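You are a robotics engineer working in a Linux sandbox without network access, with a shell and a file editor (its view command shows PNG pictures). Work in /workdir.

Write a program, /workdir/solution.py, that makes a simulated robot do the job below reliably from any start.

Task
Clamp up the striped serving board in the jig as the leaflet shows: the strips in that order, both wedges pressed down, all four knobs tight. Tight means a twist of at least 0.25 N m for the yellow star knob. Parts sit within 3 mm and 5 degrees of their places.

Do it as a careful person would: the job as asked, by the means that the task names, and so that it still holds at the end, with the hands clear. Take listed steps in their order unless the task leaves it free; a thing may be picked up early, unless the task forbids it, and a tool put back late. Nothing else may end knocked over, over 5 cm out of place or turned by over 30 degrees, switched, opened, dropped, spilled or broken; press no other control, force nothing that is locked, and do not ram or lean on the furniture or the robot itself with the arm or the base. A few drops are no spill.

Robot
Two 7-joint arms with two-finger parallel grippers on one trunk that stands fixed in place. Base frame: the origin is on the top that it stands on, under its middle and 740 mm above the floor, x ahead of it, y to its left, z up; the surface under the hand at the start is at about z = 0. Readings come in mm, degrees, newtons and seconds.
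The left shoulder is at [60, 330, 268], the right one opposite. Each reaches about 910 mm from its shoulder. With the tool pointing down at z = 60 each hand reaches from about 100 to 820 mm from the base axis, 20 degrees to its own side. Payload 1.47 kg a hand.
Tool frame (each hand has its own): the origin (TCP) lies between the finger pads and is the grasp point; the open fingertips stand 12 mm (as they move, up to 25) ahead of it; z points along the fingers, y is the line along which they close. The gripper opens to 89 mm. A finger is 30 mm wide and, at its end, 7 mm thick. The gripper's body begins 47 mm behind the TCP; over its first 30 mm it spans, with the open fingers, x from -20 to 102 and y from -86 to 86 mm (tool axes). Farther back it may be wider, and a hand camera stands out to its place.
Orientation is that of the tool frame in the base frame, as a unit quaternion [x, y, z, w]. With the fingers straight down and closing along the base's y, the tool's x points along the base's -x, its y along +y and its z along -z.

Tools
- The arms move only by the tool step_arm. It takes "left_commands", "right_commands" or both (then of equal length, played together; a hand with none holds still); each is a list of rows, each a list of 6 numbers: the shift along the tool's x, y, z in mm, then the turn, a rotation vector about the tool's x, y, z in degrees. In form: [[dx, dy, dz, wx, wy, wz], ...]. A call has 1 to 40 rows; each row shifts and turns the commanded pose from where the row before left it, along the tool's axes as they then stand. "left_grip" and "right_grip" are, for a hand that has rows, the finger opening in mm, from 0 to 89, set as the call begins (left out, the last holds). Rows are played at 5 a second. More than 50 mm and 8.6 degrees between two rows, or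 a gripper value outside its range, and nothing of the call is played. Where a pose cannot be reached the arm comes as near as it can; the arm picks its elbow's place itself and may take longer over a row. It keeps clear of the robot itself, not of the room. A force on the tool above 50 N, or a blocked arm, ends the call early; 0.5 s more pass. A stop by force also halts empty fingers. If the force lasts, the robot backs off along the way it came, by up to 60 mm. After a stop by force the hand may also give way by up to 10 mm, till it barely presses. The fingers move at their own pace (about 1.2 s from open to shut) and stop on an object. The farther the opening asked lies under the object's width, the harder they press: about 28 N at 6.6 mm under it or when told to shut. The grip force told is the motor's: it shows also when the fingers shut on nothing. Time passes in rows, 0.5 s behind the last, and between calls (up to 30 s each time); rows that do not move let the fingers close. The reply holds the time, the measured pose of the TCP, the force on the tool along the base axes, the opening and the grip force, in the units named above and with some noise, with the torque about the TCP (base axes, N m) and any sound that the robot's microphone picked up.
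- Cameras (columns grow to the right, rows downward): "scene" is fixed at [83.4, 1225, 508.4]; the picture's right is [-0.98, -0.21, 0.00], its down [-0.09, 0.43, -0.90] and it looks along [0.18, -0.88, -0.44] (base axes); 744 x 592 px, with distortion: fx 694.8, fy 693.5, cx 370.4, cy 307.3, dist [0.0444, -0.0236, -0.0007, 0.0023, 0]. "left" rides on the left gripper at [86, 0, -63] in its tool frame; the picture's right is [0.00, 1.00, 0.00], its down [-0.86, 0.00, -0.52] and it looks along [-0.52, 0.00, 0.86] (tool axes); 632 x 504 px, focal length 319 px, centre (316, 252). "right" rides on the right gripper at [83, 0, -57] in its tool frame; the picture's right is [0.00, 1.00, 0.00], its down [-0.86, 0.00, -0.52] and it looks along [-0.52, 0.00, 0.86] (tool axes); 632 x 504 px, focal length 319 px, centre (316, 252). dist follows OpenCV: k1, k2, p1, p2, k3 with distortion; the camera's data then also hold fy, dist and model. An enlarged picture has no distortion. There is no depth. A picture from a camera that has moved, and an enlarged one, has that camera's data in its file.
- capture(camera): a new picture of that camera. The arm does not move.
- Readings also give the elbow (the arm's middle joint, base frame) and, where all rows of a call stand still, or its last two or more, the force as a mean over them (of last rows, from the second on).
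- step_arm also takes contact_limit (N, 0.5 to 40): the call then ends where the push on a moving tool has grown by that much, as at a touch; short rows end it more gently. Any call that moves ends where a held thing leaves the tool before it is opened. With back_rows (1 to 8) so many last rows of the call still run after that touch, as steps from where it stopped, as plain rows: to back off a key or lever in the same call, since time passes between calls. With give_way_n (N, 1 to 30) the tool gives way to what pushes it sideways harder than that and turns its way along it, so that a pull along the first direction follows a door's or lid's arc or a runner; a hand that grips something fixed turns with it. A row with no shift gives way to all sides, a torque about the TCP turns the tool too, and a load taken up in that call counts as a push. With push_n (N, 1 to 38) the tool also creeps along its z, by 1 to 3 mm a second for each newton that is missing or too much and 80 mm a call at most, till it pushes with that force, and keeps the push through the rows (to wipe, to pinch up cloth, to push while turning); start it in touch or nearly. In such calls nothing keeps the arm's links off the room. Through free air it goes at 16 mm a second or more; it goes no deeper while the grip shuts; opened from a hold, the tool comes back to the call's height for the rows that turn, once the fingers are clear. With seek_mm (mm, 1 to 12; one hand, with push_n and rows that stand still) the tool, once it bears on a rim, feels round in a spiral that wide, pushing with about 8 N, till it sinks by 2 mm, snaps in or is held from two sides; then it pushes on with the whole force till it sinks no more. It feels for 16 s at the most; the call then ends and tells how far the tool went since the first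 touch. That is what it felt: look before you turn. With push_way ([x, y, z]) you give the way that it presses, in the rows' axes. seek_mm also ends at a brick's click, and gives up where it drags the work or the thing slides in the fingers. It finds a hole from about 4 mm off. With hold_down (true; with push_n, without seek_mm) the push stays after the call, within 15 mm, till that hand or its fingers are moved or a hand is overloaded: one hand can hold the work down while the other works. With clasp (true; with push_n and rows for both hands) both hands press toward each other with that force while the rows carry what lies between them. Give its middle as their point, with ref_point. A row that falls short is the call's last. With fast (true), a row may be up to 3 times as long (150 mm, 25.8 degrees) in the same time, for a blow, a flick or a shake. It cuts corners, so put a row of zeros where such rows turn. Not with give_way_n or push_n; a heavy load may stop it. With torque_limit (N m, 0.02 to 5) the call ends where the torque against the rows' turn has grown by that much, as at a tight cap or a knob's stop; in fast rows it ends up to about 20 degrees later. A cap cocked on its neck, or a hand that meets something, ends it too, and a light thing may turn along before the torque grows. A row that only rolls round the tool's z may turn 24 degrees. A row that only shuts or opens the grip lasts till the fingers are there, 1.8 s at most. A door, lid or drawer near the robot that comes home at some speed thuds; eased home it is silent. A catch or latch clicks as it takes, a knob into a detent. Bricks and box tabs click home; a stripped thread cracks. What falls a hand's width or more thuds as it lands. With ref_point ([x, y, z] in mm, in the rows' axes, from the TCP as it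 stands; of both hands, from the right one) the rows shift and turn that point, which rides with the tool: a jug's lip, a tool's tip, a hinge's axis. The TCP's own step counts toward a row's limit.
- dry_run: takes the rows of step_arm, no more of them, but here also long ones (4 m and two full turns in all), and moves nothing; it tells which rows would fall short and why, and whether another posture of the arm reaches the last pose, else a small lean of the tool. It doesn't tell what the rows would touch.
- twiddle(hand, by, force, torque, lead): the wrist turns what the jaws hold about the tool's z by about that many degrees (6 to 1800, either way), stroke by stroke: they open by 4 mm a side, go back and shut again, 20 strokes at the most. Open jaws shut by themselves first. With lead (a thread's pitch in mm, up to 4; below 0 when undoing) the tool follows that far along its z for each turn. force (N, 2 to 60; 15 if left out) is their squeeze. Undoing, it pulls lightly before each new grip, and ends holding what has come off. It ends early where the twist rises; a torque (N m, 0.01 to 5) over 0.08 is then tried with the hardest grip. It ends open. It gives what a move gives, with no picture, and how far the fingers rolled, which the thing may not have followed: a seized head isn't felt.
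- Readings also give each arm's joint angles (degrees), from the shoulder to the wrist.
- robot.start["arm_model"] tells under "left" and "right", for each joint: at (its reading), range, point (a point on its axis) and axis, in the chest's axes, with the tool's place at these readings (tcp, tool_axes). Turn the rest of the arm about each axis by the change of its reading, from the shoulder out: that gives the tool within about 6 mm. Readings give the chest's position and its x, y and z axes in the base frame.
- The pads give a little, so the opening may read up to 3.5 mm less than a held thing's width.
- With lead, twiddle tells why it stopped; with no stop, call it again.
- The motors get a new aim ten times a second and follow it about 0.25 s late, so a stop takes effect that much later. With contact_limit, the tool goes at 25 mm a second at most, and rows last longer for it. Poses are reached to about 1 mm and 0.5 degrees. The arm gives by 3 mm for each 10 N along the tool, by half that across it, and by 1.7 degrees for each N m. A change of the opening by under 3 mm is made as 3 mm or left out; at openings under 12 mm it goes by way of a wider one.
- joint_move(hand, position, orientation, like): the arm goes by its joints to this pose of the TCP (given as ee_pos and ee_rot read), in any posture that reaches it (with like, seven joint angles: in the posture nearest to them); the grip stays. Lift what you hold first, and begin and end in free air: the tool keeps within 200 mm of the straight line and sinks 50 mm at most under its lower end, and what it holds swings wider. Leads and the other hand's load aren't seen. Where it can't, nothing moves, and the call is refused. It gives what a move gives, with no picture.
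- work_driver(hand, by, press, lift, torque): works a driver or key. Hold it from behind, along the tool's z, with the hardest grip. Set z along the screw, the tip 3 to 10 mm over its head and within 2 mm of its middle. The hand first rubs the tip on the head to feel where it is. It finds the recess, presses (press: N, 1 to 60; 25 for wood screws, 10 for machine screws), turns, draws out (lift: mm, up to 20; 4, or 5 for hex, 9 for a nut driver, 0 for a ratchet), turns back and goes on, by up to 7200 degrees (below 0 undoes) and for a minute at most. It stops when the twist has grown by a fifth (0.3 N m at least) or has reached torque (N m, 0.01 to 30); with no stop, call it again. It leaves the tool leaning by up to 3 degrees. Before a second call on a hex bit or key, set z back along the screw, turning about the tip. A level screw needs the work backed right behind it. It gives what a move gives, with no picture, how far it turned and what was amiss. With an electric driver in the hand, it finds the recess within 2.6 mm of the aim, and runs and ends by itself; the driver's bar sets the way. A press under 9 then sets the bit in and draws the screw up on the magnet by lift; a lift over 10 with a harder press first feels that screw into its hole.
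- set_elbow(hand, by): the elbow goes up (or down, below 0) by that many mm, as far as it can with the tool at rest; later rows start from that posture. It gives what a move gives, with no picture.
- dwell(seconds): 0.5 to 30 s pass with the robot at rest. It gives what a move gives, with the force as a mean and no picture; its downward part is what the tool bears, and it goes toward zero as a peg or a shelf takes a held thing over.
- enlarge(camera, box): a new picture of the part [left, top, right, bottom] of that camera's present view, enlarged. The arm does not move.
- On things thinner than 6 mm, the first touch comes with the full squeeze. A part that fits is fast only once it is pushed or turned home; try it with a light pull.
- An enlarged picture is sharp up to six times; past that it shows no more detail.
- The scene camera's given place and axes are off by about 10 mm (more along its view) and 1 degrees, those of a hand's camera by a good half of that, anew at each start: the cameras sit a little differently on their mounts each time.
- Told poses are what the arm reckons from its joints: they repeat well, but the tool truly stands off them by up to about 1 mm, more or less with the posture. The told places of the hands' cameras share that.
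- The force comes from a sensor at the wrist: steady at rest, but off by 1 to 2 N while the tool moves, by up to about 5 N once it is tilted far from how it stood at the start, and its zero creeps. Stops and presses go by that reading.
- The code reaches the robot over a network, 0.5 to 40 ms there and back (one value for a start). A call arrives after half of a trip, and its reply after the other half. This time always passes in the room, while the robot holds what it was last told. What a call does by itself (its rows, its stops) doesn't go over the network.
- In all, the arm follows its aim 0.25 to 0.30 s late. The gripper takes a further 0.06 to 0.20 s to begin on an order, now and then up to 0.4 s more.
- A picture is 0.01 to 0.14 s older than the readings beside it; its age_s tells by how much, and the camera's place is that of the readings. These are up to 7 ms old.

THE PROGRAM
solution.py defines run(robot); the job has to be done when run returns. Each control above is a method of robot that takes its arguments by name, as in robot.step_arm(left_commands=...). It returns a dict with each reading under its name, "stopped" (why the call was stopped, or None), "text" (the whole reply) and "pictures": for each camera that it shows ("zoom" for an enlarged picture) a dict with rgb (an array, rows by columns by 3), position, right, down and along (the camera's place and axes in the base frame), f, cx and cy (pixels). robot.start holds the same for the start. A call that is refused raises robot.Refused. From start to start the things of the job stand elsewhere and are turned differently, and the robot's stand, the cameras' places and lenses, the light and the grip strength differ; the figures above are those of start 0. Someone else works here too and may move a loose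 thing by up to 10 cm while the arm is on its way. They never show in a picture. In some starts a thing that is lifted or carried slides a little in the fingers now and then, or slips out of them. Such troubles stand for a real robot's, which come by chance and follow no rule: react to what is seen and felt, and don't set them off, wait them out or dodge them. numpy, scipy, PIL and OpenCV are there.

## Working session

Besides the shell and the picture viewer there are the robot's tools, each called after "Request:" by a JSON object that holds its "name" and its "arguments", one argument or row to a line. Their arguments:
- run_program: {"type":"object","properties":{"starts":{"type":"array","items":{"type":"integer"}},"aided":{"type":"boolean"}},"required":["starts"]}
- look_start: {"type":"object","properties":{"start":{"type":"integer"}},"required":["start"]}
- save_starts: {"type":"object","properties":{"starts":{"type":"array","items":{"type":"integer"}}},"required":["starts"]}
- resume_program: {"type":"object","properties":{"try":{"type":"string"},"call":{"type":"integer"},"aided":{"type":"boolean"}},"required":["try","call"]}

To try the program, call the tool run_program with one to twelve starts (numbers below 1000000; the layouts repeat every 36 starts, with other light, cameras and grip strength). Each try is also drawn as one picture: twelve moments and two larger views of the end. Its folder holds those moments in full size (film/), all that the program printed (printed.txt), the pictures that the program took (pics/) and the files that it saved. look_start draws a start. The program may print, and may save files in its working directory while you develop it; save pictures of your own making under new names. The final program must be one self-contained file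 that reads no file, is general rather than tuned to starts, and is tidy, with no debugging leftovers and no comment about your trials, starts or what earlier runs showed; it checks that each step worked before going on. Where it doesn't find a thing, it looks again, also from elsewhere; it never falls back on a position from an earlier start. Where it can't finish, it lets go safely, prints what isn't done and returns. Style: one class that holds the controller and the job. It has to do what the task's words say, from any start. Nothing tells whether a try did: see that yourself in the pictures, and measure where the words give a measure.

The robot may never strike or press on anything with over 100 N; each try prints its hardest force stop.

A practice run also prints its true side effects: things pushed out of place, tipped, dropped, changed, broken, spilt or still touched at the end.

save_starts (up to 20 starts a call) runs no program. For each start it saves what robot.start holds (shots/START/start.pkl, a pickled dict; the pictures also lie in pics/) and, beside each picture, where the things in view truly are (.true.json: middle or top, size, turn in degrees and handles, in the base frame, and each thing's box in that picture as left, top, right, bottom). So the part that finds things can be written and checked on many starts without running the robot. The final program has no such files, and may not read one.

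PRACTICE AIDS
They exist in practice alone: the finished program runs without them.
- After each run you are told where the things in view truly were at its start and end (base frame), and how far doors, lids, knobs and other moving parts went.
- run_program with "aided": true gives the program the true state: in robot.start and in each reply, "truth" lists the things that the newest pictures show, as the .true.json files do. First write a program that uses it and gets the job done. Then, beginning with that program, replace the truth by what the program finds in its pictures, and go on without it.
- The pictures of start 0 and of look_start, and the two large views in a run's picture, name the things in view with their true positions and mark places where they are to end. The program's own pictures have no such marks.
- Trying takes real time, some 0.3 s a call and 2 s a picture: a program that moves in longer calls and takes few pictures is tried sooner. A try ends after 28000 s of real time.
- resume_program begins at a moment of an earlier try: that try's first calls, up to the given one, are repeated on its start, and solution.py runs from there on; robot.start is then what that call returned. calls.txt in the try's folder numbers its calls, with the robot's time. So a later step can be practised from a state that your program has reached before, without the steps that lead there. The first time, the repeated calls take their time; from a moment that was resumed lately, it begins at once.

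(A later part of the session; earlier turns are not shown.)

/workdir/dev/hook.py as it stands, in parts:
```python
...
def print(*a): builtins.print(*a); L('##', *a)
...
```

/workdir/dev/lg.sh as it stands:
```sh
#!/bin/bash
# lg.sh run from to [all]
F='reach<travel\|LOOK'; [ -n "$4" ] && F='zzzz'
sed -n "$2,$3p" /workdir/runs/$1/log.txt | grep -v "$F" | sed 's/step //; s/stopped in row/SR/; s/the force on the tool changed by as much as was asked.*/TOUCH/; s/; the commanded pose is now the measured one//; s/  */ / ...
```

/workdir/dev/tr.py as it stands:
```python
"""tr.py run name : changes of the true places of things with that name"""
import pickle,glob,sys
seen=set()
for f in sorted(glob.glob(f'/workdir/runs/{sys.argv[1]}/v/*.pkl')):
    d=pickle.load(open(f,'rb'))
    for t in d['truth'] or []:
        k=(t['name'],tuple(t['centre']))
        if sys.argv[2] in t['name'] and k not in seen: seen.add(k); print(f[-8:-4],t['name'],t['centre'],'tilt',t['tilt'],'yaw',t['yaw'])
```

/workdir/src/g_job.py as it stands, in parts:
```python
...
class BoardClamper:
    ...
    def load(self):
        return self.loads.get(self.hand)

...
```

Request:
{"name": "run_program", "arguments": {
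  "starts": [3,13,34,1,2,5,7,8],
  "aided": true
}}

```text
start 3: the program ran to its end; ended at 1794 s after 881 calls; force stops 0; side effects: none; picture: runs/029_start3/film.png
truly, at the start (base frame, mm): clamping jig middle [387.0, 150.0, 40.0], turned -90.0 degrees; cherry strip middle [345.0, 452.0, 13.0], turned 3.0 degrees; narrow maple strip middle [398.0, -32.0, 13.0], turned 5.0 degrees; walnut strip middle [342.0, 350.0, 13.0], turned 2.0 degrees; wide maple strip middle [446.0, 524.0, 13.0], turned 8.0 degrees; walnut strip middle [371.0, 600.0, 13.0], turned 177.0 degrees; narrow maple strip middle [273.0, 389.0, 13.0], turned 178.0 degrees; cherry strip middle [400.0, -91.0, 13.0], turned 5.0 degrees; pressure bar middle [356.0, -159.0, 22.0], turned -6.0 degrees; wedge middle [184.0, 214.0, 7.0], turned -54.0 degrees; oak clamping bar middle [432.0, -217.0, 9.0], turned -87.0 degrees; wedge middle [115.0, -160.0, 7.0], turned -139.0 degrees; oak clamping bar middle [316.0, -318.0, 9.0], turned -79.0 degrees; yellow star knob middle [160.0, 310.0, 11.0], turned 22.0 degrees; yellow star knob middle [56.0, 154.0, 11.0], turned 51.0 degrees; yellow star knob middle [157.0, 119.0, 11.0], turned -130.0 degrees
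truly, at the end (base frame, mm): clamping jig middle [387.0, 150.0, 40.0], turned -90.0 degrees; cherry strip middle [352.0, 150.0, 40.0], turned -90.0 degrees; narrow maple strip middle [449.0, 151.0, 40.0], turned 90.0 degrees; walnut strip middle [387.0, 151.0, 40.0], turned 90.0 degrees; wide maple strip middle [410.0, 149.0, 40.0], turned 90.0 degrees; walnut strip middle [433.0, 150.0, 40.0], turned 90.0 degrees; narrow maple strip middle [371.0, 150.0, 40.0], turned 90.0 degrees; cherry strip middle [468.0, 151.0, 40.0], turned 90.0 degrees; pressure bar middle [330.0, 151.0, 50.0], turned 90.0 degrees; wedge middle [309.0, 199.0, 59.0], turned -90.0 degrees; oak clamping bar middle [387.0, 247.0, 62.0], turned 90.0 degrees; wedge middle [309.0, 99.0, 59.0], turned -90.0 degrees; oak clamping bar middle [388.0, 53.0, 62.0], turned -90.0 degrees; yellow star knob middle [495.0, 53.0, 82.0], turned -78.0 degrees; yellow star knob middle [279.0, 53.0, 82.0], turned 102.0 degrees; yellow star knob middle [495.0, 247.0, 82.0], turned 56.0 degrees

start 13: the program ran to its end; ended at 1489 s after 792 calls; force stops 0; side effects: none; picture: runs/029_start13/film.png
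truly, at the start (base frame, mm): clamping jig middle [412.0, -157.0, 40.0], turned 176.0 degrees; cherry strip middle [370.0, 160.0, 13.0], turned 0.0 degrees; narrow maple strip middle [405.0, -334.0, 13.0], turned -5.0 degrees; walnut strip middle [133.0, 77.0, 13.0], turned -89.0 degrees; wide maple strip middle [251.0, 347.0, 13.0], turned 9.0 degrees; walnut strip middle [376.0, 283.0, 13.0], turned -3.0 degrees; narrow maple strip middle [378.0, 91.0, 13.0], turned -171.0 degrees; cherry strip middle [300.0, -398.0, 13.0], turned -1.0 degrees; pressure bar middle [515.0, -623.0, 22.0], turned 4.0 degrees; wedge middle [77.0, -94.0, 7.0], turned 55.0 degrees; oak clamping bar middle [313.0, -458.0, 9.0], turned -83.0 degrees; wedge middle [73.0, -175.0, 7.0], turned -77.0 degrees; oak clamping bar middle [370.0, -533.0, 9.0], turned -93.0 degrees; yellow star knob middle [395.0, 222.0, 11.0], turned 14.0 degrees; yellow star knob middle [198.0, 146.0, 11.0], turned -57.0 degrees; yellow star knob middle [194.0, 25.0, 11.0], turned 74.0 degrees
truly, at the end (base frame, mm): clamping jig middle [411.0, -157.0, 40.0], turned 176.0 degrees; cherry strip middle [406.0, -238.0, 40.0], turned 176.0 degrees; narrow maple strip middle [414.0, -141.0, 40.0], turned -4.0 degrees; walnut strip middle [409.0, -203.0, 40.0], turned 176.0 degrees; wide maple strip middle [411.0, -180.0, 40.0], turned -4.0 degrees; walnut strip middle [411.0, -157.0, 40.0], turned -4.0 degrees; narrow maple strip middle [407.0, -219.0, 40.0], turned -4.0 degrees; cherry strip middle [415.0, -122.0, 40.0], turned -4.0 degrees; pressure bar middle [416.0, -100.0, 50.0], turned -4.0 degrees; wedge middle [467.0, -83.0, 59.0], turned 176.0 degrees; oak clamping bar middle [316.0, -150.0, 62.0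], turned -4.0 degrees; wedge middle [367.0, -76.0, 59.0], turned 176.0 degrees; oak clamping bar middle [508.0, -164.0, 62.0], turned 176.0 degrees; yellow star knob middle [501.0, -272.0, 82.0], turned -180.0 degrees; yellow star knob middle [322.0, -42.0, 82.0], turned -38.0 degrees; yellow star knob middle [516.0, -56.0, 82.0], turned -152.0 degrees

start 34: the program ran to its end; ended at 1749 s after 866 calls; force stops 0; side effects: none; picture: runs/029_start34/film.png
truly, at the start (base frame, mm): clamping jig middle [437.0, 297.0, 40.0], turned 177.0 degrees; cherry strip middle [306.0, 558.0, 13.0], turned -2.0 degrees; narrow maple strip middle [370.0, 40.0, 13.0], turned 0.0 degrees; walnut strip middle [391.0, 460.0, 13.0], turned -1.0 degrees; wide maple strip middle [334.0, 613.0, 13.0], turned 4.0 degrees; walnut strip middle [489.0, 667.0, 13.0], turned 178.0 degrees; narrow maple strip middle [374.0, 498.0, 13.0], turned 1.0 degrees; cherry strip middle [385.0, 94.0, 13.0], turned -7.0 degrees; pressure bar middle [394.0, -5.0, 22.0], turned -6.0 degrees; wedge middle [128.0, 76.0, 7.0], turned -97.0 degrees; oak clamping bar middle [385.0, -106.0, 9.0], turned -88.0 degrees; wedge middle [53.0, 132.0, 7.0], turned 69.0 degrees; oak clamping bar middle [342.0, -223.0, 9.0], turned 111.0 degrees; yellow star knob middle [178.0, 422.0, 11.0], turned 149.0 degrees; yellow star knob middle [148.0, 500.0, 11.0], turned -90.0 degrees; yellow star knob middle [174.0, 263.0, 11.0], turned 150.0 degrees
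truly, at the end (base frame, mm): clamping jig middle [437.0, 297.0, 40.0], turned 177.0 degrees; cherry strip middle [440.0, 331.0, 41.0], turned -3.0 degrees; narrow maple strip middle [434.0, 235.0, 40.0], turned 177.0 degrees; walnut strip middle [438.0, 296.0, 41.0], turned -3.0 degrees; wide maple strip middle [437.0, 274.0, 41.0], turned 177.0 degrees; walnut strip middle [434.0, 251.0, 40.0], turned -3.0 degrees; narrow maple strip middle [439.0, 312.0, 41.0], turned -3.0 degrees; cherry strip middle [434.0, 216.0, 40.0], turned -3.0 degrees; pressure bar middle [441.0, 353.0, 50.0], turned 177.0 degrees; wedge middle [392.0, 377.0, 59.0], turned 177.0 degrees; oak clamping bar middle [341.0, 303.0, 62.0], turned 177.0 degrees; wedge middle [492.0, 372.0, 59.0], turned 177.0 degrees; oak clamping bar middle [534.0, 291.0, 62.0], turned -4.0 degrees; yellow star knob middle [346.0, 410.0, 82.0], turned 170.0 degrees; yellow star knob middle [528.0, 183.0, 82.0], turned 15.0 degrees; yellow star knob middle [334.0, 194.0, 82.0], turned 33.0 degrees
Starting a knob: the fingers met something.

start 1: the program ran to its end; ended at 1643 s after 858 calls; force stops 0; side effects: none; picture: runs/029_start1/film.png
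truly, at the start (base frame, mm): clamping jig middle [427.0, 17.0, 40.0], turned -176.0 degrees; cherry strip middle [375.0, 348.0, 13.0], turned -2.0 degrees; narrow maple strip middle [370.0, -163.0, 13.0], turned -7.0 degrees; walnut strip middle [456.0, 228.0, 13.0], turned 12.0 degrees; wide maple strip middle [335.0, 425.0, 13.0], turned -5.0 degrees; walnut strip middle [416.0, 493.0, 13.0], turned -3.0 degrees; narrow maple strip middle [433.0, 293.0, 13.0], turned -1.0 degrees; cherry strip middle [353.0, -442.0, 13.0], turned 173.0 degrees; pressure bar middle [326.0, -237.0, 22.0], turned 1.0 degrees; wedge middle [163.0, 46.0, 7.0], turned -48.0 degrees; oak clamping bar middle [359.0, -314.0, 9.0], turned -95.0 degrees; wedge middle [143.0, -201.0, 7.0], turned 47.0 degrees; oak clamping bar middle [365.0, -373.0, 9.0], turned -88.0 degrees; yellow star knob middle [217.0, 180.0, 11.0], turned 178.0 degrees; yellow star knob middle [232.0, 251.0, 11.0], turned -20.0 degrees; yellow star knob middle [209.0, 119.0, 11.0], turned 108.0 degrees
truly, at the end (base frame, mm): clamping jig middle [428.0, 17.0, 40.0], turned -176.0 degrees; cherry strip middle [425.0, 51.0, 41.0], turned -176.0 degrees; narrow maple strip middle [432.0, -45.0, 40.0], turned -176.0 degrees; walnut strip middle [431.0, -29.0, 40.0], turned 4.0 degrees; wide maple strip middle [430.0, -6.0, 41.0], turned -176.0 degrees; walnut strip middle [428.0, 17.0, 41.0], turned -176.0 degrees; narrow maple strip middle [428.0, 33.0, 41.0], turned -176.0 degrees; cherry strip middle [434.0, -64.0, 40.0], turned -176.0 degrees; pressure bar middle [423.0, 73.0, 50.0], turned 4.0 degrees; wedge middle [373.0, 91.0, 59.0], turned -176.0 degrees; oak clamping bar middle [525.0, 24.0, 62.0],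 turned 4.0 degrees; wedge middle [472.0, 98.0, 59.0], turned -176.0 degrees; oak clamping bar middle [332.0, 11.0, 62.0], turned 4.0 degrees; yellow star knob middle [517.0, 131.0, 82.0], turned 8.0 degrees; yellow star knob middle [323.0, 118.0, 82.0], turned -16.0 degrees; yellow star knob middle [532.0, -84.0, 82.0], turned 171.0 degrees
Laying strip 3: the walnut strip isn't in its place.

start 2: the program ran to its end; ended at 1697 s after 915 calls; force stops 0; side effects: none; picture: runs/029_start2/film.png
truly, at the start (base frame, mm): clamping jig middle [387.0, 150.0, 40.0], turned -90.0 degrees; cherry strip middle [356.0, 461.0, 13.0], turned 0.0 degrees; narrow maple strip middle [451.0, -47.0, 13.0], turned -6.0 degrees; walnut strip middle [366.0, 346.0, 13.0], turned -1.0 degrees; wide maple strip middle [243.0, 527.0, 13.0], turned -7.0 degrees; walnut strip middle [479.0, 631.0, 13.0], turned -180.0 degrees; narrow maple strip middle [388.0, 399.0, 13.0], turned -3.0 degrees; cherry strip middle [370.0, -110.0, 13.0], turned 0.0 degrees; pressure bar middle [395.0, -158.0, 22.0], turned 175.0 degrees; wedge middle [263.0, -247.0, 7.0], turned 178.0 degrees; oak clamping bar middle [437.0, -228.0, 9.0], turned 84.0 degrees; wedge middle [196.0, -122.0, 7.0], turned 52.0 degrees; oak clamping bar middle [472.0, -342.0, 9.0], turned -71.0 degrees; yellow star knob middle [103.0, 100.0, 11.0], turned -171.0 degrees; yellow star knob middle [101.0, 194.0, 11.0], turned 160.0 degrees; yellow star knob middle [140.0, -114.0, 11.0], turned 170.0 degrees
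truly, at the end (base frame, mm): clamping jig middle [387.0, 150.0, 40.0], turned -90.0 degrees; cherry strip middle [352.0, 151.0, 41.0], turned 90.0 degrees; narrow maple strip middle [371.0, 150.0, 41.0], turned -90.0 degrees; walnut strip middle [387.0, 151.0, 41.0], turned 90.0 degrees; wide maple strip middle [410.0, 151.0, 41.0], turned -90.0 degrees; walnut strip middle [433.0, 151.0, 40.0], turned -90.0 degrees; narrow maple strip middle [449.0, 150.0, 40.0], turned 90.0 degrees; cherry strip middle [468.0, 150.0, 40.0], turned -90.0 degrees; pressure bar middle [330.0, 151.0, 50.0], turned -90.0 degrees; wedge middle [309.0, 101.0, 58.0], turned -90.0 degrees; oak clamping bar middle [388.0, 247.0, 62.0], turned -90.0 degrees; wedge middle [309.0, 201.0, 59.0], turned -90.0 degrees; oak clamping bar middle [388.0, 54.0, 62.0], turned -91.0 degrees; yellow star knob middle [279.0, 247.0, 82.0], turned -144.0 degrees; yellow star knob middle [279.0, 53.0, 82.0], turned -65.0 degrees; yellow star knob middle [495.0, 54.0, 82.0], turned -132.0 degrees
Laying strip 2: the narrow maple strip isn't where it was seen.
Setting a wedge: the wedge isn't where it was seen.

start 5: the program ran to its end; ended at 1905 s after 936 calls; force stops 0; side effects: none; picture: runs/029_start5/film.png
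truly, at the start (base frame, mm): clamping jig middle [433.0, 197.0, 40.0], turned 173.0 degrees; cherry strip middle [360.0, 474.0, 13.0], turned 2.0 degrees; narrow maple strip middle [380.0, 8.0, 13.0], turned -10.0 degrees; walnut strip middle [406.0, 380.0, 13.0], turned -7.0 degrees; wide maple strip middle [375.0, 565.0, 13.0], turned 0.0 degrees; walnut strip middle [305.0, 678.0, 13.0], turned -155.0 degrees; narrow maple strip middle [476.0, 432.0, 13.0], turned 1.0 degrees; cherry strip middle [385.0, -58.0, 13.0], turned 5.0 degrees; pressure bar middle [393.0, -118.0, 22.0], turned 4.0 degrees; wedge middle [216.0, -32.0, 7.0], turned -17.0 degrees; oak clamping bar middle [473.0, -181.0, 9.0], turned -87.0 degrees; oak clamping bar middle [458.0, -269.0, 9.0], turned -93.0 degrees; yellow star knob middle [163.0, 268.0, 11.0], turned 94.0 degrees; yellow star knob middle [179.0, 342.0, 11.0], turned -165.0 degrees; yellow star knob middle [189.0, 453.0, 11.0], turned -12.0 degrees; serving board leaflet middle [712.0, 196.0, 133.0], turned -89.0 degrees
truly, at the end (base frame, mm): clamping jig middle [433.0, 197.0, 40.0], turned 174.0 degrees; cherry strip middle [438.0, 231.0, 40.0], turned -6.0 degrees; narrow maple strip middle [427.0, 135.0, 40.0], turned 174.0 degrees; walnut strip middle [434.0, 197.0, 40.0], turned -6.0 degrees; wide maple strip middle [431.0, 174.0, 40.0], turned -6.0 degrees; walnut strip middle [430.0, 151.0, 40.0], turned 174.0 degrees; narrow maple strip middle [436.0, 213.0, 40.0], turned -6.0 degrees; cherry strip middle [425.0, 116.0, 40.0], turned -6.0 degrees; pressure bar middle [441.0, 253.0, 50.0], turned -6.0 degrees; wedge middle [493.0, 269.0, 59.0], turned 174.0 degrees; oak clamping bar middle [529.0, 185.0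, 62.0], turned 173.0 degrees; wedge middle [393.0, 280.0, 59.0], turned 174.0 degrees; oak clamping bar middle [338.0, 209.0, 62.0], turned -7.0 degrees; yellow star knob middle [349.0, 315.0, 82.0], turned -20.0 degrees; yellow star knob middle [325.0, 100.0, 82.0], turned -117.0 degrees; yellow star knob middle [518.0, 79.0, 82.0], turned -6.0 degrees
Setting a wedge: the robot is in its own way.
Setting a wedge: the robot is in its own way.

start 7: the program ran to its end; ended at 1814 s after 934 calls; force stops 0; side effects: none; picture: runs/029_start7/film.png
truly, at the start (base frame, mm): clamping jig middle [435.0, 141.0, 40.0], turned 178.0 degrees; cherry strip middle [365.0, 503.0, 13.0], turned -3.0 degrees; narrow maple strip middle [370.0, -10.0, 13.0], turned 0.0 degrees; walnut strip middle [400.0, 407.0, 13.0], turned -2.0 degrees; wide maple strip middle [344.0, 562.0, 13.0], turned -5.0 degrees; walnut strip middle [236.0, 670.0, 13.0], turned 22.0 degrees; narrow maple strip middle [388.0, 454.0, 13.0], turned -2.0 degrees; cherry strip middle [356.0, -58.0, 13.0], turned 3.0 degrees; pressure bar middle [402.0, -124.0, 22.0], turned 1.0 degrees; wedge middle [325.0, 349.0, 7.0], turned -114.0 degrees; oak clamping bar middle [326.0, -178.0, 9.0], turned -86.0 degrees; wedge middle [128.0, 229.0, 7.0], turned -152.0 degrees; oak clamping bar middle [364.0, -272.0, 9.0], turned 106.0 degrees; yellow star knob middle [187.0, 452.0, 11.0], turned -128.0 degrees; yellow star knob middle [224.0, 295.0, 11.0], turned -50.0 degrees; yellow star knob middle [438.0, 343.0, 11.0], turned 20.0 degrees
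truly, at the end (base frame, mm): clamping jig middle [436.0, 141.0, 40.0], turned 178.0 degrees; cherry strip middle [438.0, 176.0, 41.0], turned -2.0 degrees; narrow maple strip middle [436.0, 157.0, 41.0], turned 178.0 degrees; walnut strip middle [436.0, 141.0, 41.0], turned -2.0 degrees; wide maple strip middle [435.0, 118.0, 41.0], turned 178.0 degrees; walnut strip middle [434.0, 95.0, 40.0], turned -2.0 degrees; narrow maple strip middle [435.0, 79.0, 40.0], turned -2.0 degrees; cherry strip middle [433.0, 60.0, 40.0], turned -2.0 degrees; pressure bar middle [438.0, 198.0, 50.0], turned -2.0 degrees; wedge middle [489.0, 217.0, 59.0], turned 178.0 degrees; oak clamping bar middle [339.0, 145.0, 62.0], turned -2.0 degrees; wedge middle [389.0, 220.0, 58.0], turned 178.0 degrees; oak clamping bar middle [534.0, 138.0, 62.0], turned -2.0 degrees; yellow star knob middle [335.0, 36.0, 82.0], turned 128.0 degrees; yellow star knob middle [529.0, 30.0, 82.0], turned -41.0 degrees; yellow star knob middle [342.0, 252.0, 82.0], turned 39.0 degrees
Laying strip 3: the part slipped out of the fingers.

start 8: the program ran to its end; ended at 1868 s after 975 calls; force stops 0; side effects: none; picture: runs/029_start8/film.png
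truly, at the start (base frame, mm): clamping jig middle [438.0, 166.0, 40.0], turned -94.0 degrees; cherry strip middle [367.0, 646.0, 13.0], turned -170.0 degrees; narrow maple strip middle [370.0, -60.0, 13.0], turned 0.0 degrees; walnut strip middle [439.0, 456.0, 13.0], turned 176.0 degrees; wide maple strip middle [370.0, 526.0, 13.0], turned -2.0 degrees; walnut strip middle [365.0, 586.0, 13.0], turned -1.0 degrees; narrow maple strip middle [400.0, 379.0, 13.0], turned -5.0 degrees; cherry strip middle [436.0, -109.0, 13.0], turned 178.0 degrees; pressure bar middle [355.0, -159.0, 22.0], turned 4.0 degrees; wedge middle [233.0, 130.0, 7.0], turned 78.0 degrees; oak clamping bar middle [346.0, -213.0, 9.0], turned -89.0 degrees; wedge middle [228.0, -46.0, 7.0], turned -45.0 degrees; oak clamping bar middle [397.0, -358.0, 9.0], turned 36.0 degrees; yellow star knob middle [269.0, 449.0, 11.0], turned -146.0 degrees; yellow star knob middle [153.0, 207.0, 11.0], turned 120.0 degrees; yellow star knob middle [193.0, 278.0, 11.0], turned -26.0 degrees
truly, at the end (base frame, mm): clamping jig middle [438.0, 165.0, 40.0], turned -94.0 degrees; cherry strip middle [519.0, 160.0, 40.0], turned 86.0 degrees; narrow maple strip middle [500.0, 160.0, 40.0], turned -94.0 degrees; walnut strip middle [438.0, 165.0, 40.0], turned -94.0 degrees; wide maple strip middle [461.0, 164.0, 40.0], turned 86.0 degrees; walnut strip middle [484.0, 162.0, 40.0], turned 86.0 degrees; narrow maple strip middle [422.0, 165.0, 40.0], turned 86.0 degrees; cherry strip middle [404.0, 167.0, 40.0], turned 86.0 degrees; pressure bar middle [382.0, 170.0, 50.0], turned 86.0 degrees; wedge middle [357.0, 121.0, 59.0], turned -94.0 degrees; oak clamping bar middle [433.0, 69.0, 62.0], turned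 -94.0 degrees; wedge middle [364.0, 220.0, 59.0], turned -94.0 degrees; oak clamping bar middle [446.0, 261.0, 62.0], turned -94.0 degrees; yellow star knob middle [324.0, 75.0, 82.0], turned -176.0 degrees; yellow star knob middle [552.0, 255.0, 82.0], turned -111.0 degrees; yellow star knob middle [540.0, 61.0, 82.0], turned -129.0 degrees
```

```bash
cd /workdir; cp -r src dev/src_ctx8a; grep -h " twid " runs/029_start{3,13,34}/log.txt | sed 's/.*twid//; s/q \[[^]]*\]//; s/p \[[^]]*\]//' | cut -c1-330 | head -8; echo; grep -h " twid " runs/029_start*/log.txt | sed 's/.*q \[[^]]*\]//' | sed 's/[0-9.]\+/N/g' | sort | uniq -c
```

```text
 tighten 0 {'by': 108, 'force': 40, 'torque': 0.4, 'lead': 1.25}  F [0.0, 0.4, 0.4] T-0.07,0.02,0.02 o 55.2   fingers rolled: 108.0 | strokes: 2
 tighten 0 {'by': 108, 'force': 40, 'torque': 0.4, 'lead': 1.25}  F [0.5, 0.4, 0.1] T-0.08,0.09,0.01 o 54.0   fingers rolled: 108.0 | strokes: 3
 tighten 0 {'by': 108, 'force': 40, 'torque': 0.4, 'lead': 1.25}  F [0.3, 0.0, -0.4] T-0.01,0.06,0.01 o 54.0  the twist at the wrist rose to the torque asked for fingers rolled: 0.0 | strokes: 2
 tighten 0 {'by': 108, 'force': 40, 'torque': 0.4, 'lead': 1.25}  F [0.2, 0.2, 0.1] T-0.04,0.04,0.01 o 55.9  the twist at the wrist rose to the torque asked for fingers rolled: 1.0 | strokes: 2
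 tighten 0 {'by': 108, 'force': 40, 'torque': 0.4, 'lead': 1.25}  F [0.4, 0.0, 0.1] T-0.01,0.08,0.02 o 55.7   fingers rolled: 108.0 | strokes: 2
 tighten 0 {'by': 108, 'force': 40, 'torque': 0.4, 'lead': 1.25}  F [0.3, 0.1, -0.1] T-0.03,0.08,0.02 o 55.9   fingers rolled: 108.0 | strokes: 2
 tighten 0 {'by': 108, 'force': 40, 'torque': 0.4, 'lead': 1.25}  F [0.5, 0.0, 0.0] T-0.02,0.09,0.03 o 53.3   fingers rolled: 108.0 | strokes: 2
 tighten 0 {'by': 108, 'force': 40, 'torque': 0.4, 'lead': 1.25}  F [0.4, 0.0, 0.1] T-0.02,0.08,0.02 o 54.0  the twist at the wrist rose to the torque asked for fingers rolled: 59.0 | strokes: 4

     29   fingers rolled: N | strokes: N
     32  the twist at the wrist rose to the torque asked for fingers rolled: N | strokes: N
```

```bash
cd /workdir; n=$(grep -n "## Starting a knob" runs/029_start34/log.txt | head -1 | cut -d: -f1); W=210 dev/lg.sh 029_start34 $((n-10)) $((n+1)) all;  n=$(grep -n "## Laying strip 3" runs/029_start1/log.txt | head -1 | cut -d: -f1); W=210 dev/lg.sh 029_start1 $((n-36)) $((n+1))
```

```text
702 1374/1520 l grip<take<fetch<start_knob 1 {'left_grip': 52.5} p [346.8,410.7,157.0] F [-0.5,0.1,0.9] T-0.04,-0.02,0.02 o 52.1 q [-18 -29 2 156 1 52 55] 
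703 REFUSED joint_move swing<travel<take<fetch [180.6,263.1,91.8]
704 dry every row is in reach
705 1377/1522 l reach<swing<travel<take 11 p [180.9,263.5,92.0] F [0.1,0.5,0.6] T-0.08,0.04,0.05 o 52.1 q [ 15 -53 4 178 10 68 18] 
706 LOOK take new
 fit take knob 0.91 0.95 [ 0.2 -0.1 0. 0. -0. 0. ]
707 1378/1523 l reach<take<fetch<start_knob 2 p [180.7,263.5,76.8] F [0.0,0.4,0.8] T-0.08,0.02,0.04 o 52.1 q [ 15 -49 5 180 11 63 17] 
708 1379/1524 l feel<take<fetch<start_knob 4 {'contact': 6} p [180.7,263.2,61.7] F [-0.1,-0.5,0.2] T0.04,0.01,0.00 o 52.1 q [ 8 -46 16 180 20 60 11] 
709 1383/1525 l feel<take<fetch<start_knob 14 {'contact': 6} p [181.1,263.7,56.9] F [0.2,0.0,1.2] T-0.03,0.03,0.02 o 52.1 q [ 4 -46 23 180 26 60 7] 
 feel 20.1
## Starting a knob: the fingers met something.
710 1384/1526 l grip<recover 1 {'left_grip': 60.1} p [181.0,263.7,56.9] F [0.0,0.1,1.3] T-0.03,0.00,0.02 o 59.9 q [ 4 -46 23 180 26 60 7] 
170 286/259 r lower<insert<lay_strip 2 p [426.9,-10.6,76.6] F [0.1,0.4,-0.7] T-0.06,-0.05,0.00 o 18.0 q [ 42 15 -1 124 0 40 -143] 
171 288/260 r feel<lower<insert<lay_strip 7 {'contact': 5} p [427.1,-10.3,66.4] F [0.4,0.4,0.9] T-0.06,0.10,-0.01 o 18.0 q [ 41 17 -1 124 0 39 -143] 
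 feel 0.4
172 289/262 r lower<insert<lay_strip 2 p [427.1,-10.3,66.3] F [0.7,0.5,0.9] T-0.06,0.10,-0.02 o 18.0 q [ 41 17 -1 124 0 39 -143] 
173 290/262 r reach<rise<insert<lay_strip 2 p [426.9,-10.8,76.3] F [0.1,0.4,-0.7] T-0.05,-0.05,0.01 o 18.0 q [ 41 15 0 124 0 40 -143] 
174 291/263 r reach<lower<insert<lay_strip 2 p [432.8,-10.2,77.0] F [0.1,0.4,-0.6] T-0.07,-0.04,0.00 o 18.0 q [ 41 16 -1 122 0 41 -143] 
175 292/264 r lower<insert<lay_strip 2 p [432.9,-10.2,76.9] F [-0.1,0.4,-0.7] T-0.07,-0.07,0.01 o 18.0 q [ 41 16 -1 122 0 41 -143] 
176 294/265 r feel<lower<insert<lay_strip 7 {'contact': 5} p [433.0,-10.2,66.2] F [0.1,0.3,0.1] T-0.07,0.11,0.02 o 18.0 q [ 41 17 0 123 1 39 -144] 
 feel 0.2
177 294/266 r lower<insert<lay_strip 2 p [433.0,-10.2,66.2] F [0.1,0.4,-0.4] T-0.07,0.01,0.01 o 18.0 q [ 41 17 0 123 1 39 -144] 
178 296/268 r feel<lower<insert<lay_strip 7 {'contact': 5} p [432.9,-10.0,61.9] F [0.3,0.3,0.3] T-0.02,-0.12,0.01 o 18.0 q [ 41 18 0 123 0 38 -144] SR 5 (right hand): TOUCH
 feel 5.9
179 297/268 r grip<release<lay_strip 1 {'right_grip': 23.0} p [433.0,-10.1,61.8] F [0.1,0.1,0.1] T-0.03,0.01,0.01 o 23.2 q [ 41 18 0 123 0 38 -144] 
180 298/269 r reach<release<lay_strip 3 p [432.3,-10.1,121.8] F [0.1,0.4,-0.1] T-0.07,0.01,0.00 o 23.2 q [ 40 11 0 120 0 47 -143] 
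181 299/269 r grip<go_to_any<lay_strip 1 {'right_grip': 0.0} p [432.3,-10.0,121.8] F [0.0,0.3,0.0] T-0.06,0.01,-0.01 o 0.0 q [ 40 11 0 120 0 47 -143] 
182 300/270 r join swing<travel<go_to_any<lay_strip 0 p [427.8,15.8,112.0] F [0.3,0.2,0.0] T-0.02,0.03,-0.01 o 0.0 q [ 42 15 1 118 0 46 -140] 
183 302/271 r feel<lay_strip 7 {'contact': 5} p [427.6,15.9,85.4] F [0.2,0.4,0.1] T-0.05,0.02,0.00 o 0.0 q [ 41 17 1 119 0 42 -140] 
184 306/273 r feel<lay_strip 16 {'contact': 5} p [427.4,16.1,57.2] F [0.1,0.4,0.0] T-0.06,0.02,0.01 o 0.0 q [ 41 21 1 120 -1 38 -139] 
 feel 0.8
185 310/276 r feel<lay_strip 15 {'contact': 7} p [428.9,-6.5,56.3] F [0.2,1.8,-0.2] T-0.05,0.00,0.00 o 0.0 q [ 39 19 1 123 0 37 -142] SR 15 (right hand): TOUCH
 feel 3.7
186 310/277 r reach<lay_strip 2 p [428.4,-2.1,56.1] F [0.2,0.2,0.1] T-0.03,0.04,0.00 o 0.0 q [ 39 19 1 123 0 37 -141] 
187 312/277 r reach<rise<lay_strip 3 p [428.5,-1.3,116.7] F [0.2,0.4,0.1] T-0.07,0.03,0.00 o 0.0 q [ 39 12 2 120 0 46 -141] 
188 313/280 r join swing<travel<look_at<check 0 p [472.2,-26.2,230.6] F [0.0,0.4,0.1] T-0.06,-0.01,0.02 o 0.0 q [ 29 22 2 86 9 88 -149] 
189 315/281 r grip<look_at<check<lay_strip 1 {'right_grip': 89.0} p [472.2,-26.2,230.4] F [0.0,0.4,-0.1] T-0.06,-0.01,0.01 o 88.7 q [ 29 22 2 86 9 88 -149] 
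 track_jig (True,array([-0.4,0.2,0.1]))
 fit check walnut strip 0.00 0.23 [-0. -0. 0. 0. -0. 0.1]
191 322/285 r join swing<travel<look_at<check 0 p [427.6,-80.6,227.7] F [0.1,0.2,-0.1] T-0.04,0.01,0.01 o 88.7 q [ 32 -8 -1 127 10 55 114] 
 track_jig (True,array([ 0.6,-0.1,-0.1]))
 fit check walnut strip 0.18 0.28 [ 6.6 -1.4 0. -0. -0. -2.5]
193 324/287 r join swing<travel<look_at<check 0 p [482.5,-31.1,227.6] F [-0.1,0.4,0.0] T-0.07,-0.02,0.00 o 88.7 q [31 16 2 95 5 77 31] 
 track_jig (True,array([0.1,0.1,0. ]))
 fit check walnut strip 0.00 0.19 [ 0. 0.6 -0. -0. -0. -0.2]
## Laying strip 3: the walnut strip isn't in its place.
195 325/288 r grip<recover 1 {'right_grip': 89.0} p [482.3,-31.2,227.8] F [0.0,0.5,0.0] T-0.08,0.00,0.01 o 88.7 q [31 16 2 95 5 77 31] 
```

```bash
cd /workdir; n=$(grep -n "## Laying strip 3" runs/029_start1/log.txt | head -1 | cut -d: -f1); W=170 dev/lg.sh 029_start1 $((n-66)) $((n-37)) | sed 's/q \[[^]]*\]//'; python3 dev/tr.py 029_start1 walnut | head -14;  W=170 dev/lg.sh 029_start1 $((n+1)) $((n+60)) | sed 's/q \[[^]]*\]//' | grep -v "swing\|track_jig" | head -40
```

```text
==== Laying strip 3 (2,) call 148
 plan ('walnut strip',array([455.3,227.6,12.5]),'right',1.1,'direct',array([ -0.,-0.,19.,0.,180.,0.]))
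149 258/235 r join swing<travel<look_at<inspect 0 p [478.0,194.1,192.3] F [0.0,0.2,-0.2] T-0.02,0.01,0.03 o 88.4  
 inspect cher(374,348,13) waln(415,493,12) STND(209,-75,15) narr(434,292,12) wide(335,425,13) wedg(158,44,7) knob(206,118,11) knob(215,179,11) knob(230,250,11) oak (358,-
 plan ('walnut strip',array([455.9,226.6,12.5]),'right',1.1,'direct',array([ -0.,-0.,19.,0.,180.,0.]))
151 262/241 r grip<take<fetch<lay_strip 1 {'right_grip': 35.0} p [478.0,193.9,192.8] F [0.0,0.3,0.0] T-0.04,-0.01,0.02 o 35.1  
152 264/242 r join swing<travel<take<fetch 0 p [455.7,226.9,86.4] F [0.0,0.5,0.2] T-0.08,0.00,0.01 o 35.1  
 fit take walnut strip 0.77 0.99 [-0.4 0.6 -0. -0. 0. -0.1]
154 265/243 r reach<take<fetch<lay_strip 2 p [455.9,227.2,71.7] F [0.0,0.5,-0.1] T-0.08,-0.01,0.00 o 35.1  
155 266/244 r feel<take<fetch<lay_strip 5 {'contact': 6} p [455.4,227.1,56.7] F [-0.2,0.2,0.2] T-0.04,-0.02,0.00 o 35.1  
156 270/246 r feel<take<fetch<lay_strip 14 {'contact': 6} p [456.2,227.4,32.0] F [0.0,0.4,0.1] T-0.07,0.00,0.00 o 35.1  
 feel 0.4
157 271/246 r grip<take<fetch<lay_strip 1 {'right_grip': 10.0} p [456.2,227.4,32.0] F [-0.1,0.2,0.5] T-0.13,0.09,0.05 o 18.0  
 take [ 0.6 -0. 19.4 0. 179.8 0. ]
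158 272/248 r reach<lift<fetch<lay_strip 4 p [455.8,227.2,86.7] F [0.0,0.3,-0.5] T-0.03,-0.07,0.01 o 18.0  
160 275/250 r join swing<travel<hover<fetch 0 p [463.7,116.7,153.8] F [0.2,0.5,-0.5] T-0.07,-0.03,0.02 o 18.0  
161 276/251 r join swing<travel<hover<fetch 0 p [430.1,-10.5,160.7] F [0.2,0.1,-0.6] T-0.02,-0.02,0.00 o 18.0  
 track_jig (True,array([ 0.3,-0.1,-0. ]))
164 279/253 r reach<lower<insert<lay_strip 3 p [429.6,-9.9,80.2] F [0.1,0.3,-0.5] T-0.04,-0.04,0.01 o 18.0  
165 280/254 r lower<insert<lay_strip 2 p [429.7,-9.8,80.7] F [0.1,0.3,-0.6] T-0.04,-0.04,0.01 o 18.0  
166 282/256 r feel<lower<insert<lay_strip 9 {'contact': 5} p [429.9,-10.4,66.4] F [0.8,0.5,1.4] T-0.05,0.18,-0.01 o 18.0  
 feel 0.4
167 283/257 r lower<insert<lay_strip 2 p [429.8,-10.4,66.5] F [0.9,0.5,1.3] T-0.08,0.16,0.01 o 18.0  
168 284/258 r reach<rise<insert<lay_strip 2 p [429.8,-10.7,77.2] F [0.1,0.5,-0.7] T-0.07,-0.04,0.00 o 18.0  
169 285/258 r reach<lower<insert<lay_strip 2 p [426.8,-10.5,76.6] F [0.1,0.5,-0.7] T-0.07,-0.04,-0.01 o 18.0  
0015 walnut strip [456.0, 228.0, 13.0] tilt 0 yaw 12.0
0015 walnut strip [416.0, 493.0, 13.0] tilt 0 yaw -3.0
0163 walnut strip [344.0, -17.0, 110.0] tilt 0 yaw 4.0
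0190 walnut strip [349.0, -34.0, 48.0] tilt 3 yaw 4.0
0212 walnut strip [430.0, -10.0, 111.0] tilt 0 yaw 4.0
0230 walnut strip [430.0, -29.0, 41.0] tilt 0 yaw 4.0
0282 walnut strip [425.0, 35.0, 110.0] tilt 0 yaw -176.0
0299 walnut strip [428.0, 17.0, 41.0] tilt 0 yaw -176.0
0777 walnut strip [431.0, -29.0, 41.0] tilt 0 yaw 4.0
0820 walnut strip [431.0, -29.0, 40.0] tilt 0 yaw 4.0
195 325/288 r grip<recover 1 {'right_grip': 89.0} p [482.3,-31.2,227.8] F [0.0,0.5,0.0] T-0.08,0.00,0.01 o 88.7  
196 326/288 r recover 2 p [482.4,-31.2,257.7] F [-0.1,0.3,-0.1] T-0.05,-0.01,0.01 o 88.7  
 inspect cher(374,348,13) waln(415,493,12) STND(210,-76,15) narr(434,292,12) wide(335,425,13) wedg(158,44,7) knob(206,118,11) knob(215,179,11) knob(230,250,11) oak (358,-
 plan ('walnut strip',array([349.3,-35.1,47.4]),'right',1.7,'direct',array([-80.,0.,19.,180.,0.,0.]))
203 338/299 r grip<take<fetch<lay_strip 1 {'right_grip': 35.0} p [266.7,-3.6,189.1] F [0.1,0.4,0.0] T-0.07,0.01,-0.01 o 35.1  
 fit take walnut strip 0.82 0.94 [ 0.4 0. -0. 0. 0. 0. ]
206 342/302 r reach<take<fetch<lay_strip 2 p [271.0,-39.5,112.1] F [0.0,0.2,0.0] T-0.03,0.00,0.00 o 35.1  
207 344/303 r feel<take<fetch<lay_strip 5 {'contact': 6} p [270.7,-39.8,96.7] F [0.0,0.3,0.1] T-0.05,0.01,0.01 o 35.1  
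208 347/305 r feel<take<fetch<lay_strip 14 {'contact': 6} p [270.7,-40.3,71.8] F [0.1,0.3,0.0] T-0.05,0.01,0.01 o 35.1  
 feel 0.3
209 349/306 r grip<take<fetch<lay_strip 1 {'right_grip': 10.0} p [270.7,-39.9,71.8] F [0.0,0.7,-0.1] T-0.02,-0.09,0.02 o 18.0  
 take [ 80.2 -0. 19. -180. 0. 0.4]
210 350/307 r reach<lift<fetch<lay_strip 4 p [270.0,-40.0,126.5] F [0.0,0.4,-0.7] T-0.08,0.05,0.00 o 18.0  
213 352/310 r reach<lower<insert<lay_strip 3 p [348.4,-16.2,80.0] F [0.0,0.5,-0.9] T-0.08,0.06,0.01 o 18.0  
214 353/310 r lower<insert<lay_strip 2 p [348.6,-16.1,80.1] F [0.1,0.4,-0.7] T-0.07,0.06,0.00 o 18.0  
215 356/312 r feel<lower<insert<lay_strip 9 {'contact': 5} p [348.9,-16.4,65.6] F [0.1,0.3,-0.6] T-0.05,0.06,0.00 o 18.0  
 feel -0.3
216 356/313 r lower<insert<lay_strip 2 p [349.0,-16.2,65.9] F [0.1,0.2,-0.7] T-0.04,0.07,0.00 o 18.0  
217 358/314 r feel<lower<insert<lay_strip 6 {'contact': 5} p [349.6,-16.1,59.9] F [0.2,0.3,0.2] T-0.10,0.10,0.01 o 18.0  SR 5 (right hand): TOUCH
 feel 4.0
218 359/315 r grip<release<lay_strip 1 {'right_grip': 23.0} p [349.5,-16.1,59.8] F [0.2,0.5,-0.2] T-0.09,0.02,0.00 o 23.2  
219 360/316 r reach<release<lay_strip 3 p [348.7,-16.6,120.5] F [0.1,0.2,-0.2] T-0.03,0.00,0.00 o 23.2  
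220 362/317 r grip<go_to_any<lay_strip 1 {'right_grip': 0.0} p [348.8,-16.6,119.6] F [0.1,0.4,-0.1] T-0.06,0.00,0.01 o 0.0  
222 366/319 r feel<lay_strip 7 {'contact': 5} p [427.5,15.4,86.2] F [-0.1,0.4,0.0] T-0.06,-0.02,0.00 o 0.0  
223 370/321 r feel<lay_strip 16 {'contact': 5} p [427.6,15.6,56.1] F [-0.1,0.5,0.0] T-0.07,-0.02,0.01 o 0.0  
 feel -0.3
224 374/324 r feel<lay_strip 14 {'contact': 7} p [429.8,-6.7,56.5] F [0.5,6.2,-1.5] T-0.03,-0.02,0.01 o 0.0  
 feel 3.5
225 374/325 r reach<lay_strip 2 p [430.1,-5.5,56.2] F [0.0,0.5,-0.2] T-0.06,-0.01,0.00 o 0.0  
226 375/325 r reach<lay_strip 2 p [429.3,-1.4,56.1] F [0.0,0.4,-0.2] T-0.06,-0.01,0.00 o 0.0  
227 377/326 r reach<rise<lay_strip 3 p [428.7,-0.6,117.1] F [-0.1,0.4,-0.2] T-0.07,-0.02,0.01 o 0.0  
229 380/328 r grip<look_at<check<lay_strip 1 {'right_grip': 89.0} p [388.8,-31.6,230.3] F [-0.1,0.4,-0.1] T-0.07,-0.01,-0.02 o 88.4  
 fit check walnut strip 0.94 0.99 [ 0.3 -0.1 -0.1 0. 0. -0. ]
==== Laying strip 4 (3,) call 230
 plan ('wide maple strip',array([334.9,424.6,12.5]),'left',1.6,'direct',array([ -0. ,-0. ,18.8,0. ,180. ,0. ]))
 inspect cher(374,348,13) waln(415,493,12) STND(210,-76,15) narr(434,292,12) wedg(158,44,7) knob(206,118,11) knob(215,179,11) knob(230,250,11) oak (358,-314,9) oak (364,-
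 plan ('wide maple strip',array([334.5,424.5,12.4]),'left',1.0,'direct',array([ -0. ,-0. ,18.8,0. ,180. ,0. ]))
```

```bash
cd /workdir; python3 dev/sv.py runs/029_start1 /tmp/a.jpg 3 .7 150 153 163; python3 - <<'E'
import pickle
for n in (150,153,163):
    v=pickle.load(open('/workdir/runs/029_start1/v/%04d.pkl'%n,'rb'))
    print(n,[(t['centre'],t['yaw']) for t in v['truth'] if 'walnut' in t['name']])
E
```

```text
150 [([456.0, 228.0, 13.0], 12.0), ([416.0, 493.0, 13.0], -3.0)]
153 [([456.0, 228.0, 13.0], 12.0), ([416.0, 493.0, 13.0], -3.0)]
163 [([344.0, -17.0, 110.0], 4.0), ([416.0, 493.0, 13.0], -3.0)]
```

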